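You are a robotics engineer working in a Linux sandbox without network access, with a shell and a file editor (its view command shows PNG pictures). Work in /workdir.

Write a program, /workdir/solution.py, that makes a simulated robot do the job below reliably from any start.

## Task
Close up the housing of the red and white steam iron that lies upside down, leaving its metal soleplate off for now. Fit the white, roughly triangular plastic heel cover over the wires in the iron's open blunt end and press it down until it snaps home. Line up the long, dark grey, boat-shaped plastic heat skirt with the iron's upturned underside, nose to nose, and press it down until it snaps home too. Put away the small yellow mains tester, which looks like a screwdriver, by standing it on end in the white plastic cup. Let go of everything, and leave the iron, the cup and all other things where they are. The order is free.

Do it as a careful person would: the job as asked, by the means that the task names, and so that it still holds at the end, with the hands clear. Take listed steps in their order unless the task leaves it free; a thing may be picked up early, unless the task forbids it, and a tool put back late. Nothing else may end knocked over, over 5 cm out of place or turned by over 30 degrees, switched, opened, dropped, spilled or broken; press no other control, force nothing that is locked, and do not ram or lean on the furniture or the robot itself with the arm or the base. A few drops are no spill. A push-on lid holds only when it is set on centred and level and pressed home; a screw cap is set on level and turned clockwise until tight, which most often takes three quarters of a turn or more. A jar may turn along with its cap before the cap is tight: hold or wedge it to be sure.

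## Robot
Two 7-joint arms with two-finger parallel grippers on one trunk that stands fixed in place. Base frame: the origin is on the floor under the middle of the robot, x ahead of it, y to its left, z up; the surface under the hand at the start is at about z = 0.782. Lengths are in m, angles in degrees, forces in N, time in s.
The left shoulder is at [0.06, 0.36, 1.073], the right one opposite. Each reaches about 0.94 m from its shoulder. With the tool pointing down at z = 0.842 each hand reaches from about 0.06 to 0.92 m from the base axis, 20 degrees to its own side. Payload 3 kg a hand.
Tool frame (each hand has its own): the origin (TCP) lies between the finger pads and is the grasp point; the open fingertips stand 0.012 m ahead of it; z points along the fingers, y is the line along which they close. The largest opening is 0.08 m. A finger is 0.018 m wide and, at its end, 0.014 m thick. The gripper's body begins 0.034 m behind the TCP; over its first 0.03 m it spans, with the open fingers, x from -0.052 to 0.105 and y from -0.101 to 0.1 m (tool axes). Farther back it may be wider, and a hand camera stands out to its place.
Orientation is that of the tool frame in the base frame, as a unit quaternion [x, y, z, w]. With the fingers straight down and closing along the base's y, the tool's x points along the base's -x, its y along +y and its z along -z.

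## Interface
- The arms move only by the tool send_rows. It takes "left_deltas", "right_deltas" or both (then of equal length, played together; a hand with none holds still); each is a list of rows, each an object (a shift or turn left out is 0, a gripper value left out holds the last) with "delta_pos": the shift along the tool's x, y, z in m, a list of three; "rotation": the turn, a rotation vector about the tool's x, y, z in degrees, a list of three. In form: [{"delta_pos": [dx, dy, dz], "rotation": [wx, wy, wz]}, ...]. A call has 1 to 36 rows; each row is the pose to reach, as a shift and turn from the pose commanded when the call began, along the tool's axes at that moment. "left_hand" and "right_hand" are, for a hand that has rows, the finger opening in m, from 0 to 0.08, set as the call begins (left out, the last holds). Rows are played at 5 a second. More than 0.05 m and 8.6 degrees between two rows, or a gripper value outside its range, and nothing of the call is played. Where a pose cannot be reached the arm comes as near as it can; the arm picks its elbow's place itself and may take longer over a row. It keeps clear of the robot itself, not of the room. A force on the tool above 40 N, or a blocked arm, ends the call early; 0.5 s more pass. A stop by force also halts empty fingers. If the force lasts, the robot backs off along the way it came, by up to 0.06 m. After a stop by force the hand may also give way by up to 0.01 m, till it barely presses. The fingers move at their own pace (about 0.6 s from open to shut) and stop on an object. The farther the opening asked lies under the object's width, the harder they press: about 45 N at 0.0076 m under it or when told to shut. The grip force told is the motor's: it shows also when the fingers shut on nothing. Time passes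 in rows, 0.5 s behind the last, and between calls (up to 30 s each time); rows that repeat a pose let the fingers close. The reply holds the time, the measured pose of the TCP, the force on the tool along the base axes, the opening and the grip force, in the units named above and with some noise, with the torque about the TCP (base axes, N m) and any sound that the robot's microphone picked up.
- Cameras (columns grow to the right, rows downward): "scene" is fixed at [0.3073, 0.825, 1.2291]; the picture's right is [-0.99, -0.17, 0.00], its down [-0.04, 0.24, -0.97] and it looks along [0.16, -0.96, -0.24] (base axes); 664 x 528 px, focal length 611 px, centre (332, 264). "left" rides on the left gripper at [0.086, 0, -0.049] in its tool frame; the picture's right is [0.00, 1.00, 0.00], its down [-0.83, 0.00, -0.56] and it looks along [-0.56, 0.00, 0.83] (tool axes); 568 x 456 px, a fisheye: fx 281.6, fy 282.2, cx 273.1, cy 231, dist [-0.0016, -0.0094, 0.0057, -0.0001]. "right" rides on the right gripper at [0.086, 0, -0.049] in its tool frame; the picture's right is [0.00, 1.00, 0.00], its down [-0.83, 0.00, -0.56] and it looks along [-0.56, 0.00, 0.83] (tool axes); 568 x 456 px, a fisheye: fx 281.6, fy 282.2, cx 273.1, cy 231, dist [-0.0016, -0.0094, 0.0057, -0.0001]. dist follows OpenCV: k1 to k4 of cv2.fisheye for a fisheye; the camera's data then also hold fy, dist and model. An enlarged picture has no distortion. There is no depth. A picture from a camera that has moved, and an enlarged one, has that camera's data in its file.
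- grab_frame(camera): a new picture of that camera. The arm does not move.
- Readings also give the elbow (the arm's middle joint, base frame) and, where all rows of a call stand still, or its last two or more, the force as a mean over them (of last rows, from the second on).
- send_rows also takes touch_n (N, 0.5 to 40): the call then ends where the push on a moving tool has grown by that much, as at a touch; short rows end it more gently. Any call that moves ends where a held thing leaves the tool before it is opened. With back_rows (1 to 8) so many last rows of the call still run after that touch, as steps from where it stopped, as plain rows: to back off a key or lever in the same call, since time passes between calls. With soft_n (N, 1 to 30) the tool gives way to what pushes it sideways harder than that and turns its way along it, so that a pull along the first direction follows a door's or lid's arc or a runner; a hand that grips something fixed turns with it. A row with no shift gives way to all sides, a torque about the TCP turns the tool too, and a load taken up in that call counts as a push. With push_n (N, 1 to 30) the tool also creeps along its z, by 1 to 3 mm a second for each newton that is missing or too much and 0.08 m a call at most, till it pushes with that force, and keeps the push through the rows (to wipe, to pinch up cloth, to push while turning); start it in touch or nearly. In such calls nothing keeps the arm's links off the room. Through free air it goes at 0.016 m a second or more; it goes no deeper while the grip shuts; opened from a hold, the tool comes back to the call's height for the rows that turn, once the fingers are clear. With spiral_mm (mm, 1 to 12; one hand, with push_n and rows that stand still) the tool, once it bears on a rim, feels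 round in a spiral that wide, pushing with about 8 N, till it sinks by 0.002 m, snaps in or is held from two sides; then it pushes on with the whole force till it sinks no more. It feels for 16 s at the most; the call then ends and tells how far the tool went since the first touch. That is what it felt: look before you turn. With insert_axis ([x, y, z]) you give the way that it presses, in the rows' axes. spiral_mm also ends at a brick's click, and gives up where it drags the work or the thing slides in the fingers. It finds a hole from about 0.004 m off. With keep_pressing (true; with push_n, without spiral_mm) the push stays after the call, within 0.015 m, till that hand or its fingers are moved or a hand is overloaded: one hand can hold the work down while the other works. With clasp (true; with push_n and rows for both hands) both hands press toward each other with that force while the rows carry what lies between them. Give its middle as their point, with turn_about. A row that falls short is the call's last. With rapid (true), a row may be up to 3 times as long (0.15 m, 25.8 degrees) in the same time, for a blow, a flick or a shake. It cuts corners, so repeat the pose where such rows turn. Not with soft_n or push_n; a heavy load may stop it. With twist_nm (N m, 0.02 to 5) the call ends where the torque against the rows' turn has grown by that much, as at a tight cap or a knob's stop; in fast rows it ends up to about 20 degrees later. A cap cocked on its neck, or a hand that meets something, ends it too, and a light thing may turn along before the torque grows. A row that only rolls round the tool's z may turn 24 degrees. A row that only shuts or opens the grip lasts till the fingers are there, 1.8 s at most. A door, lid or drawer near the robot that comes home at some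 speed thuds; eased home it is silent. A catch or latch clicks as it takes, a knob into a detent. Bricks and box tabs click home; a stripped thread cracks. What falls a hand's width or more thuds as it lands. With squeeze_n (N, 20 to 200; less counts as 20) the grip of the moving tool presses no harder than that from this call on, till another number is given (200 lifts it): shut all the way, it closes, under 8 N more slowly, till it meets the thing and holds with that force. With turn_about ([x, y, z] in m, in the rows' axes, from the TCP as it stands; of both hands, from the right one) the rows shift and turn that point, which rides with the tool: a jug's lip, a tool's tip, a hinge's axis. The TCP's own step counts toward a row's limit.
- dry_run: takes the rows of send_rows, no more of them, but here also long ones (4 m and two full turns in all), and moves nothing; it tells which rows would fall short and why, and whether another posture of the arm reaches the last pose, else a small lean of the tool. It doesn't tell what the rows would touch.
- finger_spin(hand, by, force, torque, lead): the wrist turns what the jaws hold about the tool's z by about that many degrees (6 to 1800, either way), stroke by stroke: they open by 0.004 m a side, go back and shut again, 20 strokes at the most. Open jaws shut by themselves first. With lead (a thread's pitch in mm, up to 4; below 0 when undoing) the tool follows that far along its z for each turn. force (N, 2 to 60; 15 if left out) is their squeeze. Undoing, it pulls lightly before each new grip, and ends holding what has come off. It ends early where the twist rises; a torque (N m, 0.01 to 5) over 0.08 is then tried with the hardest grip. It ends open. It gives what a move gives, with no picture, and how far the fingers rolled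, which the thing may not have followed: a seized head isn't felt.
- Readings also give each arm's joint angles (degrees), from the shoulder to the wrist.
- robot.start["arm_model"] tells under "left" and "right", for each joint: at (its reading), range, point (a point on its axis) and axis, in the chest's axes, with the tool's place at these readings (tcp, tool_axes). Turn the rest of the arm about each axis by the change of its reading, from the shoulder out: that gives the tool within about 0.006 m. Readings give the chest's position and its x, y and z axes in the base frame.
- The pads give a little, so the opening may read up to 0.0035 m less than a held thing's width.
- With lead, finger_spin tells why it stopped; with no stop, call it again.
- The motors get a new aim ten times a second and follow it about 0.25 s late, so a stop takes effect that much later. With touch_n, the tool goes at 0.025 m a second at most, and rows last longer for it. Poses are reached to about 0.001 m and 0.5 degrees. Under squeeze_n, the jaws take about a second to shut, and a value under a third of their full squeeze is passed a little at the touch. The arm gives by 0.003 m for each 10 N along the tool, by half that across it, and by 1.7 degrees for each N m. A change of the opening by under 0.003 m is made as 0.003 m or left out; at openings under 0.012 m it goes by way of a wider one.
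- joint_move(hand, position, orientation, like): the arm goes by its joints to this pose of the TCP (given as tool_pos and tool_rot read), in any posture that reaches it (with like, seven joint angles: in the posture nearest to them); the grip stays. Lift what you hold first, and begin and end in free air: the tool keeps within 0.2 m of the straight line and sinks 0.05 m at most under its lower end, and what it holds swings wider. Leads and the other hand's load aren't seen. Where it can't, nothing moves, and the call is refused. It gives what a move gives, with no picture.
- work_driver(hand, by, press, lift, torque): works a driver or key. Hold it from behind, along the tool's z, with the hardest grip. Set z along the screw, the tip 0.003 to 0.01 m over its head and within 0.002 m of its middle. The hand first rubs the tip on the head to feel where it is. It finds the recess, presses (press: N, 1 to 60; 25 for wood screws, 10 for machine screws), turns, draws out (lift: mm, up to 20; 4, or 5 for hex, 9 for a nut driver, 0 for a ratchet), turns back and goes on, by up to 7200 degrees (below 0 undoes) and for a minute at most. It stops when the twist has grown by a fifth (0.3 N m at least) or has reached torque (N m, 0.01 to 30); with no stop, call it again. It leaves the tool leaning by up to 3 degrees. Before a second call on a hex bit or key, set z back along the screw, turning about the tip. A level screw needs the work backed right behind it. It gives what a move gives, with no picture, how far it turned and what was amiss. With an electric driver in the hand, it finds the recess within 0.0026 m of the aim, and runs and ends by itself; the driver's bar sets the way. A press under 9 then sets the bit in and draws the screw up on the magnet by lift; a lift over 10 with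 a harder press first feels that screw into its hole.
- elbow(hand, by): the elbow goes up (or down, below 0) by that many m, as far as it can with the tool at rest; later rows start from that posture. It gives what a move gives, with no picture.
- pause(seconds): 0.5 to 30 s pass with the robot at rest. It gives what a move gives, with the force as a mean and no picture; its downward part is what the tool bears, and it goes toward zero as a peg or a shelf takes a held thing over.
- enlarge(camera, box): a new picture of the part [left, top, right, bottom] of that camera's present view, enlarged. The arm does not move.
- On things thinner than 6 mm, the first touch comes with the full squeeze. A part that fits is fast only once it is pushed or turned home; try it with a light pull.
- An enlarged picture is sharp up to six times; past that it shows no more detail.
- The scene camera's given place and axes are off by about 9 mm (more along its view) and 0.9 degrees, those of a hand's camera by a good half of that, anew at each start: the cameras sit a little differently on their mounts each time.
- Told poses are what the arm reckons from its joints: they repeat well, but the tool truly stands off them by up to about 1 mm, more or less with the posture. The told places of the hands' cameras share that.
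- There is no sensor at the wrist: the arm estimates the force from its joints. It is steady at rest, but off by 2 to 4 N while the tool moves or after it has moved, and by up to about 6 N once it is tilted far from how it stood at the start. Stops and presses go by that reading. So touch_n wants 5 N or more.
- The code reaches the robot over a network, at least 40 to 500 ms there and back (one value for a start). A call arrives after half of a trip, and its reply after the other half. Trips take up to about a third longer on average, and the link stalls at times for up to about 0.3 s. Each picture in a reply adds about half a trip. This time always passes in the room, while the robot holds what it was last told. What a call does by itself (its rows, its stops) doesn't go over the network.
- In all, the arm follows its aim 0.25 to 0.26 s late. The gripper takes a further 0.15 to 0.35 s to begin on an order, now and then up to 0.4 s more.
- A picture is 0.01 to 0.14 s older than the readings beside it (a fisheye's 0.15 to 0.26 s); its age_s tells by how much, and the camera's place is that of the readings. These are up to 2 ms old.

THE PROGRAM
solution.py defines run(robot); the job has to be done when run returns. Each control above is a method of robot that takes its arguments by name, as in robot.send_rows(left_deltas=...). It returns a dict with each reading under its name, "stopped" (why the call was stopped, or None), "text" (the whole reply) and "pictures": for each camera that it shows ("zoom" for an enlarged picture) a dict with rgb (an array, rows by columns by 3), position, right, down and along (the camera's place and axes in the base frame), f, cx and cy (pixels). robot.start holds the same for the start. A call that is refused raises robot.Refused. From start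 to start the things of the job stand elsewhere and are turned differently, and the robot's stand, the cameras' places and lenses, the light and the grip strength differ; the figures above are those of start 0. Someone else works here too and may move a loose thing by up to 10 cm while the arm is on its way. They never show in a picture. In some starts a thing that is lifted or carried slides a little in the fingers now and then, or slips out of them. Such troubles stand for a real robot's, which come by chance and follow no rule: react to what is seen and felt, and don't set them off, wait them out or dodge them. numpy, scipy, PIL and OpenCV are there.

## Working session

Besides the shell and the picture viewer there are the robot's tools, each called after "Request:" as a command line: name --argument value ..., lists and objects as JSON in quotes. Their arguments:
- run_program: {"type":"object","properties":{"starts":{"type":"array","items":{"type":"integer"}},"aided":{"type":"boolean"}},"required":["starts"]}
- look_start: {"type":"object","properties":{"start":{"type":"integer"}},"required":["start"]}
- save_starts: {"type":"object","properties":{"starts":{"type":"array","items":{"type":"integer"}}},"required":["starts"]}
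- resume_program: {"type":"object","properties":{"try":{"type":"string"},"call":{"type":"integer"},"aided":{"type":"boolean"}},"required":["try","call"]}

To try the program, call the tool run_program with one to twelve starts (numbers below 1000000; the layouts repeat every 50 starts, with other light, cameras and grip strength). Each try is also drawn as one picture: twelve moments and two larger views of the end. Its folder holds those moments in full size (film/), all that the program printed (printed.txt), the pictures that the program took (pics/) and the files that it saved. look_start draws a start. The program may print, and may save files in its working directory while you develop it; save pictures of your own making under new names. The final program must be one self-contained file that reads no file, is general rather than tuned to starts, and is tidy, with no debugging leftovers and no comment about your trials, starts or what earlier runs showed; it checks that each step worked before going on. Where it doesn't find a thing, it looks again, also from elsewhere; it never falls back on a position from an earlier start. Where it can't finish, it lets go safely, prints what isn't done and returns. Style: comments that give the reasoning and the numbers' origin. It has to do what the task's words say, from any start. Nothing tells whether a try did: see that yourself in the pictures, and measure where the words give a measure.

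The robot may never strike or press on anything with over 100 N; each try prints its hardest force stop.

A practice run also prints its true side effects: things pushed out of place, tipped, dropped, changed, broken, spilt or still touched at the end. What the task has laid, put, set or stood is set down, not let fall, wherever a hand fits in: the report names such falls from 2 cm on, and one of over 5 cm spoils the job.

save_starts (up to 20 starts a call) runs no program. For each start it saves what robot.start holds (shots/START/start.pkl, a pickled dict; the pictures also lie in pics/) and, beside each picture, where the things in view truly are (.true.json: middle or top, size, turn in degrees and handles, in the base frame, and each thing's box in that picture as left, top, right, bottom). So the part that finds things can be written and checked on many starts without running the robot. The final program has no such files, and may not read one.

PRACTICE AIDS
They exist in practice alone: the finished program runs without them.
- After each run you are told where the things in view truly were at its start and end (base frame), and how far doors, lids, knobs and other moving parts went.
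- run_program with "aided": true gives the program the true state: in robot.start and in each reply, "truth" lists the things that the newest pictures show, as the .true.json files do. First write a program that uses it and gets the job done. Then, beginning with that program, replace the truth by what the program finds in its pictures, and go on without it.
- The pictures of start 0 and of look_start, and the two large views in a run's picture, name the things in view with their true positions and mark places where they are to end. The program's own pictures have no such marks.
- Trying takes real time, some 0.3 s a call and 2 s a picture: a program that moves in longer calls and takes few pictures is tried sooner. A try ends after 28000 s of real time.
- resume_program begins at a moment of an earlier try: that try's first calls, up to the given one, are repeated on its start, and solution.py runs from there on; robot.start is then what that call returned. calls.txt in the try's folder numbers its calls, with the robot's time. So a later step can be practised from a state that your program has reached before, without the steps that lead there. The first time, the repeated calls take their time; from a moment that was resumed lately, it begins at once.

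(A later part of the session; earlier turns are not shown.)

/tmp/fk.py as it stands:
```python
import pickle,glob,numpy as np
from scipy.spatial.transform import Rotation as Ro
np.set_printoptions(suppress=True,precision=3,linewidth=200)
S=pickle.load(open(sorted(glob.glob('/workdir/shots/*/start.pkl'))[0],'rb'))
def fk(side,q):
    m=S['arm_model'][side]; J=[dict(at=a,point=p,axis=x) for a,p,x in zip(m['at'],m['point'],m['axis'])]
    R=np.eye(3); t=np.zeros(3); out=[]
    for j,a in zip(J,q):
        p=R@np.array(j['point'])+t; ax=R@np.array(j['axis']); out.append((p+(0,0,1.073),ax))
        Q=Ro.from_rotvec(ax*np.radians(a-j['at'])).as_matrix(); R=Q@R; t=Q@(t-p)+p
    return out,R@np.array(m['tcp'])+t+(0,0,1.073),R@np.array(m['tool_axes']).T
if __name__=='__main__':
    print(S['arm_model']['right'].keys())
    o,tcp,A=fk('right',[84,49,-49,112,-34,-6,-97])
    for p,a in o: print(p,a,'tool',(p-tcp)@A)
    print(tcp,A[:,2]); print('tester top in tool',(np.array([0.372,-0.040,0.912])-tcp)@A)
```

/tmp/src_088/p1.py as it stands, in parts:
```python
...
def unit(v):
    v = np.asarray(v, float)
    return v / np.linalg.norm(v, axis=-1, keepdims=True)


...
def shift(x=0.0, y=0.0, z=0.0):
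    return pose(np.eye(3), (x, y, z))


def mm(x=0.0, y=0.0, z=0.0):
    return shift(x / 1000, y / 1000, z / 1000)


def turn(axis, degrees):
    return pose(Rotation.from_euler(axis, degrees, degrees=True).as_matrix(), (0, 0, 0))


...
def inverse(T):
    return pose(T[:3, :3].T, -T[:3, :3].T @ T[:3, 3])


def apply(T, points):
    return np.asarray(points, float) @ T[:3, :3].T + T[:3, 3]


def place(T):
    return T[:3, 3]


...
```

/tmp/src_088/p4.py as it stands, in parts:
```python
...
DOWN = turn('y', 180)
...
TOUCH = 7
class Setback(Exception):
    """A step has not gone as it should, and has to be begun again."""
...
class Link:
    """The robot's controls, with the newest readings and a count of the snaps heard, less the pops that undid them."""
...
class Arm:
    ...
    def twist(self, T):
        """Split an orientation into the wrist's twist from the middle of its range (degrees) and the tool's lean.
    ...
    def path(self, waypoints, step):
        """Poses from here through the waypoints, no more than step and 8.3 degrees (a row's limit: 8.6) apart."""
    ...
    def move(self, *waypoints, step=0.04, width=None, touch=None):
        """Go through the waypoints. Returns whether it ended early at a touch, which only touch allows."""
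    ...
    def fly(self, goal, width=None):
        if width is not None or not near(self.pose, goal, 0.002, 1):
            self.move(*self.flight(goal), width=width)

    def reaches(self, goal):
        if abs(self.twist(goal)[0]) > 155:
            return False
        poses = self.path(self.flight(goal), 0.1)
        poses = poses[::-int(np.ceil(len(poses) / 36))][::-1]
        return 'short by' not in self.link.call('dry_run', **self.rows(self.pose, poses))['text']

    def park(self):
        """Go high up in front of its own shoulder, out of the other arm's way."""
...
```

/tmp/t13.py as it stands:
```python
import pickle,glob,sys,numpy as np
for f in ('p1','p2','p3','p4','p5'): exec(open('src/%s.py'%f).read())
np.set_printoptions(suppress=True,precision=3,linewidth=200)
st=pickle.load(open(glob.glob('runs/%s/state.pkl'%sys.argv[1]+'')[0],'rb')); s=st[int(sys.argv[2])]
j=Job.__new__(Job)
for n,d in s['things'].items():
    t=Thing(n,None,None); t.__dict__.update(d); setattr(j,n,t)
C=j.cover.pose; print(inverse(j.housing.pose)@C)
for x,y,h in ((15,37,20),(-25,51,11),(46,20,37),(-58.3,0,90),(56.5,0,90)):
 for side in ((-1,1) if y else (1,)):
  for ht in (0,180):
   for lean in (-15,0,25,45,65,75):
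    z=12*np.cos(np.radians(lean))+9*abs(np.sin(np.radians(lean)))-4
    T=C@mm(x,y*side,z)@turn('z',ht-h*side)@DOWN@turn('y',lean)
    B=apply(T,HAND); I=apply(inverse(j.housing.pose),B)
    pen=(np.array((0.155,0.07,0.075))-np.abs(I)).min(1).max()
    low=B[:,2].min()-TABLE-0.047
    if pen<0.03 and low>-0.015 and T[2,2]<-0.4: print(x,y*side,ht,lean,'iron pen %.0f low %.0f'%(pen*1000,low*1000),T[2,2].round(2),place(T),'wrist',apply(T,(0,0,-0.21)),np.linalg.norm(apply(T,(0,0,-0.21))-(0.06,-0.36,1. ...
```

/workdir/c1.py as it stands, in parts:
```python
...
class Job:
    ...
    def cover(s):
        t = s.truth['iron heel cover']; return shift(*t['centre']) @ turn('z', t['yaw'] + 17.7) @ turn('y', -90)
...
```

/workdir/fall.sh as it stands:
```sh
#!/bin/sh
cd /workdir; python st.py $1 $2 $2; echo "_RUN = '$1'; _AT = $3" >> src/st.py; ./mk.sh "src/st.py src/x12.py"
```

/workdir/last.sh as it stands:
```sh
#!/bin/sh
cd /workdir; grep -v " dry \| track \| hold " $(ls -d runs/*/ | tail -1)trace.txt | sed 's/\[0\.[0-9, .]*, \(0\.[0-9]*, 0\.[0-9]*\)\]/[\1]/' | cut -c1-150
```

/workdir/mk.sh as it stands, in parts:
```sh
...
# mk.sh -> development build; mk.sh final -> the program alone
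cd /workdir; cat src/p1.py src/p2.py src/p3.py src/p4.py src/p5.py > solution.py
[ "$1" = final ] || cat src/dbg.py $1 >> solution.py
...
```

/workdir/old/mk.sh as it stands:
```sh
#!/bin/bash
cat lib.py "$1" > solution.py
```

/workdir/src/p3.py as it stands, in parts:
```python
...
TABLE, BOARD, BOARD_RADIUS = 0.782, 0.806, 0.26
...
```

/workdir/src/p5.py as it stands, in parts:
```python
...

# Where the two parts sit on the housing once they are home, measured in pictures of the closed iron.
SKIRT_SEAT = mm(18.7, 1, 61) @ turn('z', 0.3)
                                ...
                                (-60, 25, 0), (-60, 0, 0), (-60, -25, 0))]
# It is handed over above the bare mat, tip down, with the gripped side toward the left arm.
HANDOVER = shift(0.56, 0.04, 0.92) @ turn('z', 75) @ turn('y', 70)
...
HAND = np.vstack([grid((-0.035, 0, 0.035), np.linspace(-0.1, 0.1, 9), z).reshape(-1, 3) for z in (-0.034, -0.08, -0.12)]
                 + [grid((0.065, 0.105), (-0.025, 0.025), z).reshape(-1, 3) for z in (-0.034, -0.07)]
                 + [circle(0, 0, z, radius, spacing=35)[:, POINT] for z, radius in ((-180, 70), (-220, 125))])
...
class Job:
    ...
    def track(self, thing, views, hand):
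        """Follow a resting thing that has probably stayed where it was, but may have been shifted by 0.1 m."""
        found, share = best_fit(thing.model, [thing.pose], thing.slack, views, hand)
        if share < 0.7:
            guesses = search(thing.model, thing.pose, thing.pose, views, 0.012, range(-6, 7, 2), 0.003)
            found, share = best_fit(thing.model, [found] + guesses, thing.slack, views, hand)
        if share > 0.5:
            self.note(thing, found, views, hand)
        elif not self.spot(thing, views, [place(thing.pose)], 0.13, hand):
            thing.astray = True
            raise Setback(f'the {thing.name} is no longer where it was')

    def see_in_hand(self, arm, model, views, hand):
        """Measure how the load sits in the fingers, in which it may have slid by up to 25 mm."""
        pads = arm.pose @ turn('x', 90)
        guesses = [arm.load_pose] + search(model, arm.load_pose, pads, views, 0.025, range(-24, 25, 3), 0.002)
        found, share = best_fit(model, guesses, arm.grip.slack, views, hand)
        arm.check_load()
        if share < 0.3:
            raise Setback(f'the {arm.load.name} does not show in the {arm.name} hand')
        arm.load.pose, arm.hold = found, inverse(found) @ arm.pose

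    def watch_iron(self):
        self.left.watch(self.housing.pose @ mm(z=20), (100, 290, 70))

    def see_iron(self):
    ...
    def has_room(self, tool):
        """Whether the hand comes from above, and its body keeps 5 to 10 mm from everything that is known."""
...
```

```bash
cd /workdir && python - <<'E'
s=open('src/p5.py').read()
s=s.replace('''# It is handed over above the bare mat''','''# Where no grip has room, shut fingertips are hooked into its hollow, 2 mm short of its floor, to draw it out.
HOOKS = [mm(x, y, z) @ turn('z', heading) @ DOWN @ turn('y', lean) for lean, z in ((0, 10), (30, 13), (55, 12))
         for x, y in ((30, 0), (0, 20), (0, -20), (-33, 28), (-33, -28)) for heading in range(0, 360, 30)]
# It is handed over above the bare mat''')
s=s.replace('''        thing.astray = True
        raise Setback(f'no hand can get at the {thing.name}')
''','''        thing.astray = True
        if thing is self.cover:
            self.draw_out(thing)
        raise Setback(f'no grip is possible where the {thing.name} lay')

    def draw_out(self, cover):
        """Draw the cover away from the iron and toward the robot by a few centimetres, if it can be hooked."""
        right = self.right
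        way = 0.06 * unit(unit((place(cover.pose) - place(self.housing.pose))[:2]) - (1, 0))
        for hook in cover.pose @ HOOKS:
            if self.has_room(hook) and right.reaches(hook):
                self.left.park()
                right.fly(hook @ shift(z=-0.04), width=0.0)
                right.move(hook, shift(*way) @ hook, step=0.004, touch=TOUCH)
                return
''')
open('src/p5.py','w').write(s)
E
cat > /tmp/t15.py <<'E'
s=open('/tmp/t13.py').read(); exec(s[:s.index("for x,y,h in")])
for i,T in enumerate(C@HOOKS):
    w=np.linalg.norm(apply(T,(0,0,-0.21))-(0.06,-0.36,1.073))
    if j.has_room(T) and w<0.83: print(i,place(HOOKS[i])*1000,i%12*30,T[2,2].round(2),w.round(3))
E
python /tmp/t15.py 096_start143 30;  ./fall.sh 088_start143 120 "[(-9,0,28)]"
```

```text
[[-0.369 -0.886  0.282 -0.15 ]
 [ 0.928 -0.33   0.175 -0.074]
 [-0.062  0.326  0.943 -0.033]
 [ 0.     0.     0.     1.   ]]
1527 solution.py
```

Request:
resume_program --try "088_start143" --call 120

```text
start 143: the program ran to its end; ended at 480 s after 104 calls; force stops 0; side effects: none; picture: runs/098_start143/film.png
truly, at the start (base frame, m): steam iron housing middle [0.901, -0.016, 0.867], turned 66.0 degrees; yellow mains tester middle [0.486, -0.08, 0.788], turned -90.0 degrees; plastic cup middle [0.341, -0.058, 0.83], turned -125.0 degrees; black rag middle [0.676, -0.375, 0.799], its own corners [[0.662, -0.21, 0.785], [0.586, -0.525, 0.785], [0.706, -0.524, 0.785], [0.779, -0.232, 0.809]], 56% lying open; iron heel cover middle [0.541, 0.149, 0.789], turned -56.0 degrees; steel spring clip middle [0.793, -0.36, 0.808], turned -148.0 degrees; white fan capacitor middle [0.809, -0.405, 0.818], turned -36.0 degrees; pliers handle middle [0.822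, -0.315, 0.812], turned to 0.0 degrees (shut 0.0, open 32.0); fan motor shaft middle [0.789, -0.594, 0.913], turned to -0.0 degrees (shut 0.0, open 360.0); red pliers middle [0.837, -0.327, 0.813], turned 38.0 degrees; fan canopy middle [0.877, -0.401, 0.841], turned -162.0 degrees; red steam seal middle [0.733, 0.112, 0.809], turned -90.0 degrees; bit case lid middle [0.779, 0.15, 0.819], turned to -0.0 degrees (shut 0.0, open 165.0); iron soleplate middle [0.713, -0.085, 0.815], turned 147.0 degrees; screwdriver bit case middle [0.776, 0.158, 0.81], turned -63.0 degrees; large fibre router front antenna middle [0.814, 0.421, 0.838], turned to 4.4 degrees (shut 4.0, open 95.0)
truly, at the end (base frame, m): steam iron housing middle [0.902, -0.016, 0.867], turned 66.0 degrees; yellow mains tester middle [0.355, -0.048, 0.848], turned 60.0 degrees; plastic cup middle [0.341, -0.058, 0.83], turned -125.0 degrees; black rag middle [0.676, -0.375, 0.799], its own corners [[0.662, -0.21, 0.785], [0.586, -0.525, 0.785], [0.706, -0.524, 0.785], [0.779, -0.232, 0.809]], 56% lying open; fan motor shaft middle [0.789, -0.594, 0.913], turned to -0.0 degrees (shut 0.0, open 360.0); large fibre router front antenna middle [0.814, 0.421, 0.838], turned to 4.4 degrees (shut 4.0, open 95.0); white fan capacitor middle [0.809, -0.405, 0.818], turned -36.0 degrees; steel spring clip middle [0.793, -0.36, 0.808], turned -148.0 degrees; ceiling fan motor middle [0.789, -0.594, 0.823], turned -90.0 degrees; pliers handle middle [0.822, -0.315, 0.812], turned to 0.0 degrees (shut 0.0, open 32.0); small screw middle [0.838, -0.414, 0.809], turned -170.0 degrees
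truly, parts that move: pliers handle turns from 0 (shut) to 32 (open) degrees: 0 at the start, 0 to 0 on the way, 0 at the end; fan motor shaft turns from 0 (shut) to 360 (open) degrees: -0 at the start, -0 to -0 on the way, -0 at the end; bit case lid turns from 0 (shut) to 165 (open) degrees: -0 at the start, -0 to -0 on the way, -0 at the end; large fibre router front antenna turns from 4 (shut) to 95 (open) degrees: 4.4 at the start, 4.4 to 4.4 on the way, 4.4 at the end; skirt's neutral contact slides from 0 (shut) to 2 (open) mm: -0 at the start, -0 to -0 on the way, -0 at the end; skirt's live contact slides from 0 (shut) to 2 (open) mm: -0 at the start, -0 to -0 on the way, -0 at the end; steel terminal screw turns from 0 (shut) to 1080 (open) degrees: 0 at the start, 0 to 0 on the way, 0 at the end; brass terminal screw turns from 0 (shut) to 1080 (open) degrees: 360 at the start, 360 to 360 on the way, 360 at the end
Setback: no grip is possible where the heel cover lay.
Setback: no grip is possible where the heel cover lay.
Setback: no grip is possible where the heel cover lay.
Setback: no grip is possible where the heel cover lay.
Setback: no grip is possible where the heel cover lay.
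Setback: no grip is possible where the heel cover lay.
done False
```

```bash
cd /workdir && ./last.sh; grep draw_out $(ls -d runs/*/ | tail -1)joints.txt | cut -c1-120
```

```text
 17 312.9 spot_fallen True [ 875.8 -205.9  840.4 -170.2    1. ] [-0.    0.24  0.97] True [0.55, 0.63] 
 23 312.9 SETBACK no grip is possible where the heel cover lay
 32 341.9 spot_fallen True [ 875.1 -206.8  841.1 -169.7    1. ] [-0.01  0.22  0.98] True [0.55, 0.64] 
 40 341.9 SETBACK no grip is possible where the heel cover lay
 49 372.6 spot_fallen True [ 875.  -206.8  841.5 -169.7    1. ] [-0.01  0.22  0.98] True [0.54, 0.65] 
 57 372.6 SETBACK no grip is possible where the heel cover lay
 66 403.9 spot_fallen True [ 875.9 -205.8  840.5 -170.2    1. ] [-0.01  0.24  0.97] True [0.55, 0.69] 
 73 403.9 SETBACK no grip is possible where the heel cover lay
 82 435.3 spot_fallen True [ 875.6 -205.9  840.3 -170.3    1. ] [-0.01  0.25  0.97] True [0.54, 0.64] 
 88 435.3 SETBACK no grip is possible where the heel cover lay
 97 464.2 spot_fallen True [ 875.7 -205.6  840.7 -170.5    1. ] [-0.01  0.25  0.97] True [0.54, 0.63] 
103 464.2 SETBACK no grip is possible where the heel cover lay
```

```bash
cd /workdir && python /tmp/t13.py 098_start143 34 | cut -c1-130; python /tmp/t15.py 098_start143 34 | tail -n +5; grep " dry " runs/098_start143/trace.txt | head -6 | cut -c1-230
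```

```text
[[-0.572 -0.803  0.17  -0.183]
 [ 0.82  -0.556  0.134 -0.061]
 [-0.013  0.216  0.976 -0.026]
 [ 0.     0.     0.     1.   ]]
15 37 180 65 iron pen 17 low -4 -0.49 [ 0.866 -0.243  0.858] wrist [ 1.049 -0.254  0.961] 1.001 False
-25 51 0 -15 iron pen 29 low 37 -0.96 [ 0.908 -0.249  0.862] wrist [ 0.952 -0.206  1.063] 0.905 False
-25 51 0 0 iron pen 28 low 41 -0.98 [ 0.908 -0.25   0.861] wrist [ 0.897 -0.204  1.065] 0.852 False
-25 51 0 45 iron pen 26 low 9 -0.65 [ 0.908 -0.249  0.863] wrist [ 0.752 -0.216  1.   ] 0.711 False
-25 51 180 -15 iron pen 27 low 28 -0.93 [ 0.908 -0.249  0.862] wrist [ 0.843 -0.205  1.057] 0.799 False
-25 51 180 0 iron pen 28 low 41 -0.98 [ 0.908 -0.25   0.861] wrist [ 0.897 -0.204  1.065] 0.852 False
-25 51 180 25 iron pen 23 low 31 -0.91 [ 0.908 -0.249  0.863] wrist [ 0.987 -0.208  1.053] 0.939 False
-25 51 180 45 iron pen 8 low 15 -0.73 [ 0.908 -0.249  0.863] wrist [ 1.049 -0.218  1.016] 1.0 False
-25 51 180 65 iron pen -8 low -3 -0.46 [ 0.908 -0.249  0.862] wrist [ 1.093 -0.232  0.958] 1.048 False
46 -20 0 45 iron pen 10 low 5 -0.78 [ 0.826 -0.193  0.847] wrist [ 0.717 -0.268  1.01 ] 0.666 False
46 -20 0 65 iron pen -3 low -14 -0.52 [ 0.826 -0.194  0.845] wrist [ 0.692 -0.312  0.955] 0.644 False
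46 -20 180 -15 iron pen 12 low 27 -0.97 [ 0.826 -0.194  0.846] wrist [ 0.778 -0.189  1.05 ] 0.739 False
46 -20 180 0 iron pen 24 low 25 -0.98 [ 0.826 -0.194  0.844] wrist [ 0.815 -0.149  1.049] 0.785 False
46 20 180 65 iron pen 23 low -2 -0.54 [ 0.833 -0.232  0.854] wrist [ 0.997 -0.296  0.968] 0.946 False
-58.3 0 0 -15 iron pen 5 low 52 -1.0 [ 0.932 -0.194  0.851] wrist [ 0.931 -0.203  1.061] 0.885 False
-58.3 0 0 0 iron pen 19 low 45 -0.98 [ 0.932 -0.195  0.85 ] wrist [ 0.921 -0.149  1.054] 0.887 False
-58.3 0 180 45 iron pen 5 low 32 -0.85 [ 0.932 -0.194  0.852] wrist [ 0.95  -0.304  1.03 ] 0.893 False
-58.3 0 180 65 iron pen -9 low 14 -0.61 [ 0.932 -0.194  0.851] wrist [ 0.96  -0.358  0.98 ] 0.905 False
-58.3 0 180 75 iron pen -15 low 4 -0.47 [ 0.932 -0.195  0.849] wrist [ 0.964 -0.378  0.947] 0.913 False
56.5 0 0 -15 iron pen 11 low 51 -1.0 [ 0.819 -0.215  0.85 ] wrist [ 0.818 -0.223  1.06 ] 0.77 False
56.5 0 0 0 iron pen 23 low 43 -0.98 [ 0.819 -0.215  0.848] wrist [ 0.808 -0.17   1.053] 0.772 False
56.5 0 180 45 iron pen 6 low 31 -0.85 [ 0.819 -0.215  0.851] wrist [ 0.837 -0.325  1.029] 0.779 False
56.5 0 180 65 iron pen -15 low 12 -0.61 [ 0.819 -0.215  0.849] wrist [ 0.847 -0.378  0.978] 0.793 False
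56.5 0 180 75 iron pen -28 low 3 -0.47 [ 0.819 -0.215  0.848] wrist [ 0.851 -0.398  0.946] 0.802 False
122 [30.  0. 12.] 60 -0.71 0.724
123 [30.  0. 12.] 90 -0.74 0.811
133 [ 0. 20. 12.] 30 -0.64 0.687
134 [ 0. 20. 12.] 60 -0.71 0.756
158 [-33.  28.  12.] 60 -0.71 0.789
 18 312.9 dry right hand would fall short: row 7, 8, 10 (row 7: the arm is stretched; short by 0.024 m and 4.0 degrees; no clear posture reaches the last pose from here; it does with the tool turned by [4.0, -22.0,
 19 312.9 dry right hand would fall short: row 6, 7, 8, 9, 10 (row 6: the arm is stretched; short by 0.023 m and 3.0 degrees; no clear posture reaches the last pose from here; it does with the tool turned by [4.0, 
 20 312.9 dry right hand would fall short: row 4, 5, 6, 7, 8, 9, 10 (row 4: the arm is stretched; short by 0.016 m and 2.0 degrees; no clear posture reaches the last pose from here)
 21 312.9 dry right hand would fall short: row 5, 6, 7, 8, 9, 10 (row 5: the arm is stretched; short by 0.01 m and 1.0 degrees; no clear posture reaches the last pose from here)
 22 312.9 dry right hand would fall short: row 4, 5, 6, 7, 8, 9, 10 (row 4: the arm is stretched; short by 0.037 m and 5.0 degrees; no clear posture reaches the last pose from here)
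 23 312.9 dry right hand would fall short: row 4, 5, 6, 7, 8, 9, 10, 11, 12 (row 4: the arm is stretched; short by 0.033 m and 6.0 degrees; no clear posture reaches the last pose from here)
```

```bash
cd /workdir && cat > /tmp/t16.py <<'E'
import sys; sys.path.insert(0,'/tmp')
from fk import fk,S
s=open('/tmp/t13.py').read(); exec(s[:s.index("for x,y,h in")])
R=np.array(S['arm_model']['right']['range'],float); print(R.T)
class Rb: start={'pictures':{}}
arm=Link(Rb).arms[1]
def ik(T,n=12):
    out=[]; rng=np.random.default_rng(0)
    for k in range(n):
        q0=np.array([0,45,10,75,0,45,-120.])+rng.normal(0,1,7)*(20,10,20,15,60,30,100)*(k>0); q0=np.clip(q0,R[:,0]+3,R[:,1]-3)
        def f(q):
            _,p,A=fk('right',q); return np.r_[(p-place(T))*1000,np.degrees(Rotation.from_matrix(A.T@T[:3,:3]).as_rotvec())*3,(q-q0)*0.002]
        r=least_squares(f,q0,bounds=(R[:,0]+2,R[:,1]-2),max_nfev=60)
        if r.cost<1: out.append(r.x.round())
    return out
for x,y,h in ((46,-20,-37),(56.5,0,90)):
  for ht in (0,180):
   for lean in (-25,-15,35,45,55,65):
    z=12*np.cos(np.radians(lean))+9*abs(np.sin(np.radians(lean)))-4
    T=C@mm(x,y,z)@turn('z',ht-h)@DOWN@turn('y',lean)
    B=apply(T,HAND); I=apply(inverse(j.housing.pose),B)
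    pen=(np.array((0.155,0.07,0.075))-np.abs(I)).min(1).max(); low=B[:,2].min()-TABLE-0.047
    if pen<0.012 and low>-0.01: print(x,y,ht,lean,'pen %.0f low %.0f'%(pen*1000,low*1000),T[2,2].round(2),'twist',arm.twist(T)[0].round(),j.has_room(T),*ik(T)[:3])
for i in (122,134):
    T=C@HOOKS[i]; print(i,arm.twist(T)[0].round(),*ik(T)[:3])
E
python /tmp/t16.py 098_start143 34 | tail -n +5;  python /tmp/t16.py 088_start143 158 | tail -n +7
```

```text
[[-164.  -99. -164.    6. -164.  -33. -209.]
 [ 164.   99.  164.  174.  164.  179.  119.]]
46 -20 0 45 pen 10 low 5 -0.78 twist -192.0 False [ -23.   61.   38.   89.  -46.    8. -198.] [ -19.   58.   34.   91.  -33.    6. -207.] [ -19.   58.   34.   91.  -33.    6. -207.]
46 -20 0 55 pen 2 low -4 -0.66 twist -191.0 False [ -28.   67.   43.   90.  -51.   -1. -200.] [ -27.   65.   41.   91.  -43.   -2. -207.] [ -27.   65.   41.   91.  -43.   -2. -207.]
46 -20 180 -25 pen 9 low 13 -0.94 twist -14.0 False [ 20.  50.  -9.  84.  18.  27. -49.] [ 29.  52. -21.  82.  34.  30. -58.] [ 26.  51. -17.  83.  28.  29. -54.]
56.5 0 0 -25 pen 6 low 33 -0.98 twist 36.0 False [  3.  57.   8.  63.   6.  60. -96.] [  12.   57.   -5.   63.   19.   61. -101.] [  7.  57.   2.  63.  12.  60. -98.]
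56.5 0 0 -15 pen 11 low 51 -1.0 twist 36.0 False [  9.  57.   3.  64.  -0.  59. -90.] [ 18.  57. -12.  64.  14.  60. -96.] [ 15.  57.  -7.  64.   9.  59. -94.]
56.5 0 180 45 pen 6 low 31 -0.85 twist -143.0 False [ 8. 61. -8. 57. 41. 71. 66.] [ 4. 61. -0. 58. 35. 69. 68.] [ 12.  62. -15.  57.  48.  73.  65.]
56.5 0 180 55 pen -4 low 22 -0.74 twist -143.0 True [-0. 65.  4. 53. 40. 74. 65.] [-3. 65.  8. 54. 36. 72. 66.] [  9.  66. -14.  52.  56.  79.  62.]
56.5 0 180 65 pen -15 low 12 -0.61 twist -143.0 False [-5. 70. 10. 48. 42. 79. 64.] [-0. 70. -0. 47. 52. 82. 62.] [ 3. 70. -7. 46. 58. 84. 61.]
122 -170.0 [ 8. 54. -3. 75. 65. 43. 67.] [ 20.  56. -21.  74.  79.  51.  64.] [-9. 56. 22. 77. 41. 34. 75.]
134 -170.0 [ 8. 61. -6. 63. 62. 48. 72.] [ 16.  63. -21.  62.  75.  54.  70.] [-8. 62. 20. 65. 36. 39. 80.]
56.5 0 180 55 pen 8 low 21 -0.81 twist -153.0 False [ 7. 59. -2. 64. 44. 60. 72.] [11. 59. -9. 64. 50. 63. 70.] [ 18.  61. -21.  63.  61.  67.  67.]
56.5 0 180 65 pen -1 low 12 -0.69 twist -153.0 True [ 1. 61.  5. 63. 48. 63. 67.] [ 6. 61. -4. 63. 56. 66. 65.] [ 13.  62. -16.  62.  67.  71.  62.]
122 -178.0 [16. 54. -7. 78. 66. 30. 75.] [ 27.  56. -23.  77.  80.  38.  72.] [ 7. 53.  7. 79. 52. 25. 80.]
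134 -178.0 [ 16.  59. -11.  68.  64.  36.  79.] [ 24.  61. -24.  68.  76.  42.  76.] [ 4. 58.  7. 70. 46. 29. 85.]
```

```bash
cd /workdir; ls; wc -l src/*.py; cat mk.sh; diff -rq src /tmp/src_088
```

```text
__pycache__
base.py
c1.py
c2.py
fall.sh
fit.py
last.sh
lib.py
m1.pkl
mb.py
mc.py
mh.pkl
mh.py
mk.sh
ms.pkl
ms.py
of2.py
off.py
old
pics
runs
see.py
shots
sm.py
solution.py
src
st.py
stage.sh
start0
t.py
tr.sh
vis.py
   98 src/dbg.py
   83 src/p1.py
  130 src/p2.py
  344 src/p3.py
  226 src/p4.py
  628 src/p5.py
    2 src/st.py
   21 src/x1.py
   12 src/x10.py
   16 src/x11.py
   16 src/x12.py
   19 src/x13.py
   22 src/x2.py
   22 src/x3.py
   14 src/x4.py
   12 src/x5.py
    9 src/x6.py
   27 src/x7.py
   25 src/x9.py
 1726 total
#!/bin/sh
# mk.sh -> development build; mk.sh final -> the program alone
cd /workdir; cat src/p1.py src/p2.py src/p3.py src/p4.py src/p5.py > solution.py
[ "$1" = final ] || cat src/dbg.py $1 >> solution.py
python -m py_compile solution.py && wc -l solution.py
(cd /tmp && python -c "import runpy; runpy.run_path('/workdir/solution.py')")
Files src/p3.py and /tmp/src_088/p3.py differ
Files src/p5.py and /tmp/src_088/p5.py differ
Files src/st.py and /tmp/src_088/st.py differ
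Only in src: x10.py
Only in src: x11.py
Only in src: x12.py
Only in src: x13.py
```

```bash
cd /workdir; cat src/p5.py | sed -n 1,330p
```

```text
# -------------------------------------------------------------------------------------------------------- the job

# Where the two parts sit on the housing once they are home, measured in pictures of the closed iron.
SKIRT_SEAT = mm(18.7, 1, 61) @ turn('z', 0.3)
COVER_SEAT = mm(-147, 0, 2) @ turn('y', 90)

# Slack for refine, in m and radians. A thing at rest is level, but the cover tips by up to 2 degrees on its bar.
RESTING = np.array([0.02, 0.02, 0.001, 0.002, 0.002, 0.2])
ROCKING = np.array([0.02, 0.02, 0.0015, 0.02, 0.02, 0.2])
FREE = np.array([0.02, 0.02, 0.02, 0.1, 0.1, 0.2])
KNOWN = np.array([0.0007, 0.0007, 0.0016, 0.007, 0.007, 0.007])
ALONG_X = np.array([0.006, 0.0003, 0.0003, 0.002, 0.002, 0.002])

# A gripped thing can slide and turn only in the plane of the pads, which gives each grip its slack. The iron lies
# near the end of the arms' reach, so the hand works on it leaning toward its left flank, which faces the robot.
# The skirt is too wide for the jaws, but has an upright tab of 2.5 x 22 x 21 mm at its rear end.
BY_TAB = Grip(mm(-121, 5, 23.5) @ turn('x', -35) @ turn('z', 90) @ DOWN, 0.02, (0.0015, 0.005),
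              np.array([0.001, 0.004, 0.004, 0.006, 0.02, 0.01]))
# Shut fingertips press on its floor here, inside the rim that bears it, so that it does not tip.
SKIRT_PRESS = mm(-65, 20, 26) @ turn('x', -45) @ turn('z', 90) @ DOWN
# The cover goes on upright, held from above by its bar. The inner finger has to end above the housing's rear wall,
# or it is wedged in between the two.
BY_BAR = Grip(mm(-63.5, 3, 0) @ turn('y', -90) @ turn('x', -25) @ turn('z', 90) @ DOWN, 0.03, (0.011, 0.017),
              np.array([0.004, 0.004, 0.001, 0.01, 0.01, 0.05]))
# No grip from the table gives that, so the left hand picks it up and hands it over. If it lies hollow side up, it is
# taken by its wall. If not, the only parallel faces are those of the bar's ends, which project by 4 mm; the inner
# finger is slid up to the wall for that. The first grip of each list is the one that suits the handover.
BY_WALL = [Grip(mm(x, y * side, z) @ turn('z', half_turn - heading * side) @ DOWN @ turn('y', lean), 0.018 + wall,
                (wall - 0.002, wall + 0.003), np.array([0.004, 0.0015, 0.004, 0.015, 0.05, 0.03]))
           for lean, z in ((0, 8), (25, 10.5), (45, 11), (65, 9.5), (-15, 9.5)) for half_turn in (0, 180)
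           for x, y, heading, wall in ((15, 37, 20, 0.004), (-25, 51, 11, 0.004), (46, 20, 37, 0.005),
                                       (-58.3, 0, 90, 0.008), (56.5, 0, 90, 0.012))
           for side in ((-1, 1) if y else (1,))]
BY_END = [Grip(mm(-58.3, -63.5 * side, -7.5) @ turn('z', -90 * side * outward), 0.022, (0.006, 0.011),
               np.array([0.0015, 0.002, 0.004, 0.05, 0.015, 0.03]), 0.004 * outward)
          for outward in (1, -1) for side in (1, -1)]
# After a fall it may lean on something. Then it is taken by its faces, wherever its edge is free.
BY_EDGE = [Grip(mm(x, y, 0) @ turn('z', inward + lean) @ turn('y', 90) @ turn('z', roll), 0.032, (0.007, 0.017), FREE)
           for lean in (0, 20, -20, 40, -40) for roll in (90, -90)
           for x, y, inward in ((57, 0, 180), (15, 35, -115), (15, -35, 115), (-58, 55, -50), (-58, -55, 50),
                                (-60, 25, 0), (-60, 0, 0), (-60, -25, 0))]
# Where no grip has room, shut fingertips are hooked into its hollow, 2 mm short of its floor, to draw it out.
HOOKS = [mm(x, y, z) @ turn('z', heading) @ DOWN @ turn('y', lean) for lean, z in ((0, 10), (30, 13), (55, 12))
         for x, y in ((30, 0), (0, 20), (0, -20), (-33, 28), (-33, -28)) for heading in range(0, 360, 30)]
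# It is handed over above the bare mat, tip down, with the gripped side toward the left arm.
HANDOVER = shift(0.56, 0.04, 0.92) @ turn('z', 75) @ turn('y', 70)
HANDOVER_BY_WALL, HANDOVER_BY_END = HANDOVER @ turn('z', 15), HANDOVER @ turn('x', 180)
# The tester is taken with the fingertips 2 mm over the table. For the cup, it is taken at the end of its handle, and
# the hand leans toward that end, so that it still comes from above when the tester is upright. Where the cup is in
# the way, it is first moved by its middle, or by one of its ends with the hand leaning far out.
BY_SHANK = [Grip(mm(x, 0, 8.8) @ turn('y', -lean) @ turn('z', half_turn) @ DOWN, 0.03,
                 (0.009, 0.016) if x < 0 else (0.001, 0.007), np.array([0.01, 0.001, 0.01, 0.001, 0.1, 0.02]))
            for x, lean, half_turn in ((-56, 12, 180), (-30, 0, 180), (-30, 0, 0), (-58, 45, 180), (38, -45, 0))]

# A right fit bears out 0.5 to 0.95 of a model's edges, a wrong one under 0.35.
ENOUGH = 0.4
# Eye, target and heading of the right camera's views of the bench; the left takes their mirror images.
# The wide range of headings is what tells an error of the mount from a shift of the scene.
SURVEY = [((0.42, -0.08, 1.15), (0.48, -0.03, 0.78), 0), ((0.45, -0.10, 1.00), (0.78, -0.06, 0.82), 0),
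          ((0.60, 0.09, 1.12), (0.64, -0.03, 0.80), -50), ((0.64, -0.30, 1.10), (0.68, -0.03, 0.80), 90),
          ((0.78, -0.10, 1.20), (0.64, -0.04, 0.80), 140), ((0.80, -0.08, 1.22), (0.86, -0.05, 0.85), 140)]
# The bench is searched in squares round these points, since which edges show depends on where a thing lies.
PATCHES = [(x, y) for y in (0, -0.36, 0.36) for x in (0.44, 0.86)]
# Points in the tool frame: on the gripper's body (also as it backs out), its camera, and the wrist at any roll.
HAND = np.vstack([grid((-0.035, 0, 0.035), np.linspace(-0.1, 0.1, 9), z).reshape(-1, 3) for z in (-0.034, -0.08, -0.12)]
                 + [grid((0.065, 0.105), (-0.025, 0.025), z).reshape(-1, 3) for z in (-0.034, -0.07)]
                 + [circle(0, 0, z, radius, spacing=35)[:, POINT] for z, radius in ((-180, 70), (-220, 125))])
# The way from the iron to the peg on its board's front edge, which is 54 mm high and so can meet a low hand's body.
PEG = np.array([-0.245, 0.154, 0])
FINGERTIPS = grid((-0.009, 0.009), (-0.025, 0.025), 0.012).reshape(-1, 3)


class Thing:
    """Something to be found: its model, the heights at which its origin can rest, and what is known of it.

    So plain a shape as the cover's or the tester's is matched by clutter too, so its core has to have its colour.
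    The ways to pick it up are each an arm and a grip. The job can go on from a wanted one; a spare one only serves
    to lay the thing down where a wanted one is possible.
    """

    def __init__(self, name, model, heights, wanted=(), spare=(), turns=range(0, 360, 4), slack=RESTING,
                 colour=None, core=None):
        self.name, self.model, self.heights, self.turns, self.slack = name, model, heights, turns, slack
        self.colour, self.core = colour, core
        self.wanted, self.ways = wanted, [*wanted, *spare]
        self.pose = None     # where it was last known to be
        self.astray = False  # whether it has since fallen or been moved
        self.tumbled = []    # the views that show it, if it has come to rest in some other way than flat
        self.home = None     # where it was first found, which is a clear place to put it down
        self.failed = []     # the numbers of the ways that have failed since it was last picked up
        self.laid = []       # the ways in which it has been put back, of which the least used are tried first
        self.presses = 0     # how often it has been pressed
        self.done = False

    @property
    def aside(self):
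        """A part that twice has not snapped is set this far (mm) to one side of where its seat seems to be."""
        return (0, 0, 1.3, -1.3)[self.presses % 4]


class Job:
    def __init__(self, robot):
        self.link = Link(robot)
        left, right = self.left, self.right = self.link.arms
        self.housing = Thing('iron', HOUSING, [BOARD + 0.061])
        self.skirt = Thing('heat skirt', SKIRT, [BOARD + 0.122, BOARD, TABLE], [(right, BY_TAB)])
        self.cover = Thing('heel cover', COVER[len(HOLLOW):], [TABLE + 0.007],
                           [(left, BY_WALL[0]), (left, BY_END[0]), (right, BY_BAR)],
                           itertools.product((left, right), BY_WALL + BY_END + BY_EDGE),
                           slack=ROCKING, colour=pale, core=np.vstack([0.4 * FACE, 0.75 * FACE]))
        self.tester = Thing('mains tester', TESTER, [TABLE + 0.0065, BOARD + 0.0065],
                            [(right, BY_SHANK[0])], itertools.product((right, left), BY_SHANK[1:]),
                            colour=yellow, core=np.outer(np.linspace(-0.06, 0.035, 20), (1, 0, 0)))
        self.cup = Thing('cup', CUP, [TABLE], turns=[0])
        self.overview, self.before_cover, self.calibrated = [], [], False

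    def other(self, arm):
        return self.right if arm is self.left else self.left

    # ---- finding things

    def sweep(self, arm):
        """Look the bench over with one arm, while the other keeps out of the way."""
        self.other(arm).park()
        views, mirror = [], np.array([1, -arm.side, 1])
        for eye, target, heading in SURVEY:
            goal = viewpoint(mirror * eye, mirror * target, turn('z', -arm.side * heading)[:3, 1])
            (arm.move if views else arm.fly)(goal)
            views.append(arm.look())
        return views

    def survey(self):
        """Calibrate the cameras, unless that has been done, and so get an overview of the bench."""
        if not self.calibrated:
            self.overview = self.sweep(self.left) + self.sweep(self.right)
            errors, gap = calibrate(self.overview)
            if gap > 0.0012:  # the arms' own errors leave gaps of about 0.5 mm
                raise Setback('the cameras could not be calibrated')
            self.left.error, self.right.error, self.calibrated = errors['left'], errors['right'], True

    def spot(self, thing, views, middles, span, hand=None, enough=ENOUGH):
        """Search the views for the thing at rest within span of the middles. Returns whether it is there."""
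        found, share = None, enough
        for height, (x, y, *_) in itertools.product(thing.heights, middles):
            start = shift(x, y, height)
            guesses = search(thing.model, start, start, views, span, thing.turns, 0.003 if span < 0.2 else 0.004)
            if height >= BOARD and thing is not self.housing:
                guesses = [T for T in guesses if np.hypot(*(place(T) - place(self.housing.home))[:2]) < BOARD_RADIUS]
            if thing.colour:
                guesses = [T for T in guesses
                           if any(shows_as(thing.colour, v, apply(T, thing.core)).mean() > 0.6 for v in views)][:1]
            if guesses and (fit := best_fit(thing.model, guesses, thing.slack, views, hand))[1] > share:
                found, share = fit
            if share > enough + 0.13:
                break
        if found is not None:
            self.note(thing, found, views, hand)
        return found is not None

    def spot_fallen(self, cover):
        """Search for the cover from four sides, since in a single view a tilted one can pass for a flat one.

        It may lie flat near where it last was, or in any attitude where the bench has turned pale since it was taken.
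        """
        views, start = self.look_round(), shift(*place(cover.pose)[:2], cover.heights[0])
        masks = list(map(newly_pale, self.before_cover, views))
        guesses = search(cover.model, start, start, views, 0.2, cover.turns, 0.004)
        guesses += fill_masks(FACE, masks, views)[:100]
        found, share = climb(cover.model, best_fit(cover.model, guesses, FREE, views)[0], FREE, views)
        # Clutter bears out up to 0.45 of so free a fit, but it has not turned pale.
        core = apply(found, cover.core)[None]
        turned_pale = any(sample(mask, view.project(core)).mean() > 0.5 for mask, view in zip(masks, views))
        if share < (ENOUGH if turned_pale else 0.5):
            return False
        # From so far, its upper and lower edges run together, which leaves its height open by the wall's 10 mm.
        flat = abs(found[2, 2]) > 0.99 and found[2, 3] < cover.heights[0] + 0.01
        self.note(cover, found, views, None, tumbled=not flat)
        if flat:
            cover.pose[2, 3] = cover.heights[0]
        return True

    def spot_strayed(self, thing):
        """Search for a thing near where it was last, in one view after the other."""
        x, y, _ = place(thing.pose)
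        arm = self.left if y > -0.05 else self.right
        self.other(arm).park()
        for aside, heading in ((0, 0), (0.08, 60), (-0.08, -60)):
            arm.fly(shift(min(x, 0.72), y + aside, CRUISE + 0.02) @ turn('z', heading) @ DOWN, width=0.08)
            if self.spot(thing, [arm.look((x, y, BOARD), 0.25)], [(x, y)], 0.18, arm.name):
                return True
        return False

    def note(self, thing, found, views, hand, tumbled=False):
        """Take note of a thing's pose. The cover's outline is the same either way up, so its hollow has to show."""
        if thing is self.cover:
            facing = sum(unit(view.eye - place(found)) @ found[:3, 2] for view in views)
            found = found if facing > 0 else found @ turn('x', 180)
            if best_fit(HOLLOW, [found], KNOWN, views, hand)[1] < ENOUGH:
                found = best_fit(COVER, [found @ turn('x', 180)], FREE if tumbled else thing.slack, views, hand)[0]
        thing.pose, thing.astray, thing.tumbled = found, False, views if tumbled else []
        if thing.home is None:
            thing.home = found

    def look_round(self):
        """Look at the part of the bench over which the cover is carried from four sides, always the same ones."""
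        self.left.park()
        views = []
        for bearing in (120, 60, 0, -60):
            self.right.fly(shift(0.72, -0.14, 1.12) @ turn('z', bearing) @ shift(x=-0.14) @ DOWN, width=0.08)
            views.append(self.right.look())
        return views

    def find(self, thing):
        """Look for a thing whose place is not known: where it was last seen, and then all over the bench."""
        def spotted(views):
            # Seen from afar and from all sides, less of a model is borne out; a closer look always follows.
            return self.spot(thing, views, PATCHES, 0.22, enough=0.3)

        self.survey()
        if thing.astray:
            if self.spot_fallen(thing) if thing is self.cover else self.spot_strayed(thing):
                return
        elif thing.pose is not None or spotted(self.overview):
            return
        if not spotted(self.sweep(self.left) + self.sweep(self.right)):
            raise Setback(f'the {thing.name} is not to be seen')

    def track(self, thing, views, hand):
        """Follow a resting thing that has probably stayed where it was, but may have been shifted by 0.1 m."""
        found, share = best_fit(thing.model, [thing.pose], thing.slack, views, hand)
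        if share < 0.7:
            guesses = search(thing.model, thing.pose, thing.pose, views, 0.012, range(-6, 7, 2), 0.003)
            found, share = best_fit(thing.model, [found] + guesses, thing.slack, views, hand)
        if share > 0.5:
            self.note(thing, found, views, hand)
        elif not self.spot(thing, views, [place(thing.pose)], 0.13, hand):
            thing.astray = True
            raise Setback(f'the {thing.name} is no longer where it was')

    def see_in_hand(self, arm, model, views, hand):
        """Measure how the load sits in the fingers, in which it may have slid by up to 25 mm."""
        pads = arm.pose @ turn('x', 90)
        guesses = [arm.load_pose] + search(model, arm.load_pose, pads, views, 0.025, range(-24, 25, 3), 0.002)
        found, share = best_fit(model, guesses, arm.grip.slack, views, hand)
        arm.check_load()
        if share < 0.3:
            raise Setback(f'the {arm.load.name} does not show in the {arm.name} hand')
        arm.load.pose, arm.hold = found, inverse(found) @ arm.pose

    def watch_iron(self):
        self.left.watch(self.housing.pose @ mm(z=20), (100, 290, 70))

    def see_iron(self):
        """Find the iron in pictures from the right hand, which works on it, and from its flank. Returns them."""
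        nose, hand = apply(self.housing.pose, (0.13, 0, 0)), place(self.right.pose)
        views = [self.right.look(), self.left.look((nose + hand) / 2, np.linalg.norm(nose - hand) / 2 + 0.03)]
        self.track(self.housing, views, 'right')
        return views

    def see_on_iron(self, part, model, views):
        """Measure the housing and a part in the same pictures, so that the cameras' errors drop out of their
        relative pose. Returns the part's pose on the housing."""
        right = self.right
        if right.load:
            self.see_in_hand(right, model, views, 'right')
        slack = right.grip.slack if right.load else FREE / 4
        (self.housing.pose, part.pose), (_, share) = refine(
            [(self.housing.model, self.housing.pose, RESTING), (model, part.pose, slack)], views, 'right')
        if right.load:
            right.hold = inverse(part.pose) @ right.pose
        elif share < 0.3:
            part.astray = True
            raise Setback(f'the {part.name} is not where it was left')
        return inverse(self.housing.pose) @ part.pose

    # ---- picking up and putting down

    def at_iron(self, points):
        """Whether any of the points is in the box round the closed iron, or within about 10 mm of it."""
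        return (np.abs(apply(inverse(self.housing.pose), points)) < (0.155, 0.07, 0.075)).all(1).any()

    def has_room(self, tool):
        """Whether the hand comes from above, and its body keeps 5 to 10 mm from everything that is known."""
        body, iron = apply(tool, HAND), place(self.housing.home)
        cup, tall = place(self.cup.pose), 0.135 if self.tester.done else 0.108
        # The cup, with the tester once that stands in it; the peg; the board with its tools; the table.
        for foot, radius, height in ((cup, 0.047, tall), (iron + PEG, 0.035, 0.06), (iron, BOARD_RADIUS, 0.047),
                                     (iron, np.inf, 0.01)):
            if np.any((np.hypot(*(body - foot)[:, :2].T) < radius) & (body[:, 2] < TABLE + height)):
                return False
        # The cup also stands under the forearm, whose end bulges out by 0.17 m from 0.15 m behind the fingers.
        x, y, z = apply(inverse(tool), cup + tall * UP)
        return tool[2, 2] < -0.64 and not self.at_iron(body) and (np.hypot(x, y) > 0.2 or z > -0.14)

    def way_to(self, thing):
        """The number of a way that has room and is within reach: a wanted one, or else the most upright one."""
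        def rank(number):
            tool = thing.pose @ thing.ways[number][1].pose
            doubts = thing.failed.count(number) + self.at_iron(apply(tool, FINGERTIPS))
            return doubts + 1.5 * (number >= len(thing.wanted)), round(tool[2, 2], 1)

        for number in sorted(range(len(thing.ways)), key=rank):
            arm, grip = thing.ways[number]
            if self.has_room(thing.pose @ grip.pose):
                self.other(arm).park()
                if arm.reaches(thing.pose @ grip.pose):
                    return number
        thing.astray = True
        if thing is self.cover:
            self.draw_out(thing)
        raise Setback(f'no grip is possible where the {thing.name} lay')

    def draw_out(self, cover):
        """Draw the cover away from the iron and toward the robot by a few centimetres, if it can be hooked."""
        right = self.right
        way = 0.06 * unit(unit((place(cover.pose) - place(self.housing.pose))[:2]) - (1, 0))
        for hook in cover.pose @ HOOKS:
            if self.has_room(hook) and right.reaches(hook):
                self.left.park()
                right.fly(hook @ shift(z=-0.04), width=0.0)
                right.move(hook, shift(*way) @ hook, step=0.004, touch=TOUCH)
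                return

    def approach(self, thing, arm, grip):
        """Come down over a thing in two stages, with a look at each. Returns whether it is still as it was."""
        views = []
        for height in (0.14, 0.04):
            before = thing.pose
            above = shift(z=height) @ before @ grip.pose
            arm.move(*arm.flight(above) if height > 0.1 else [above], width=grip.opening)
```

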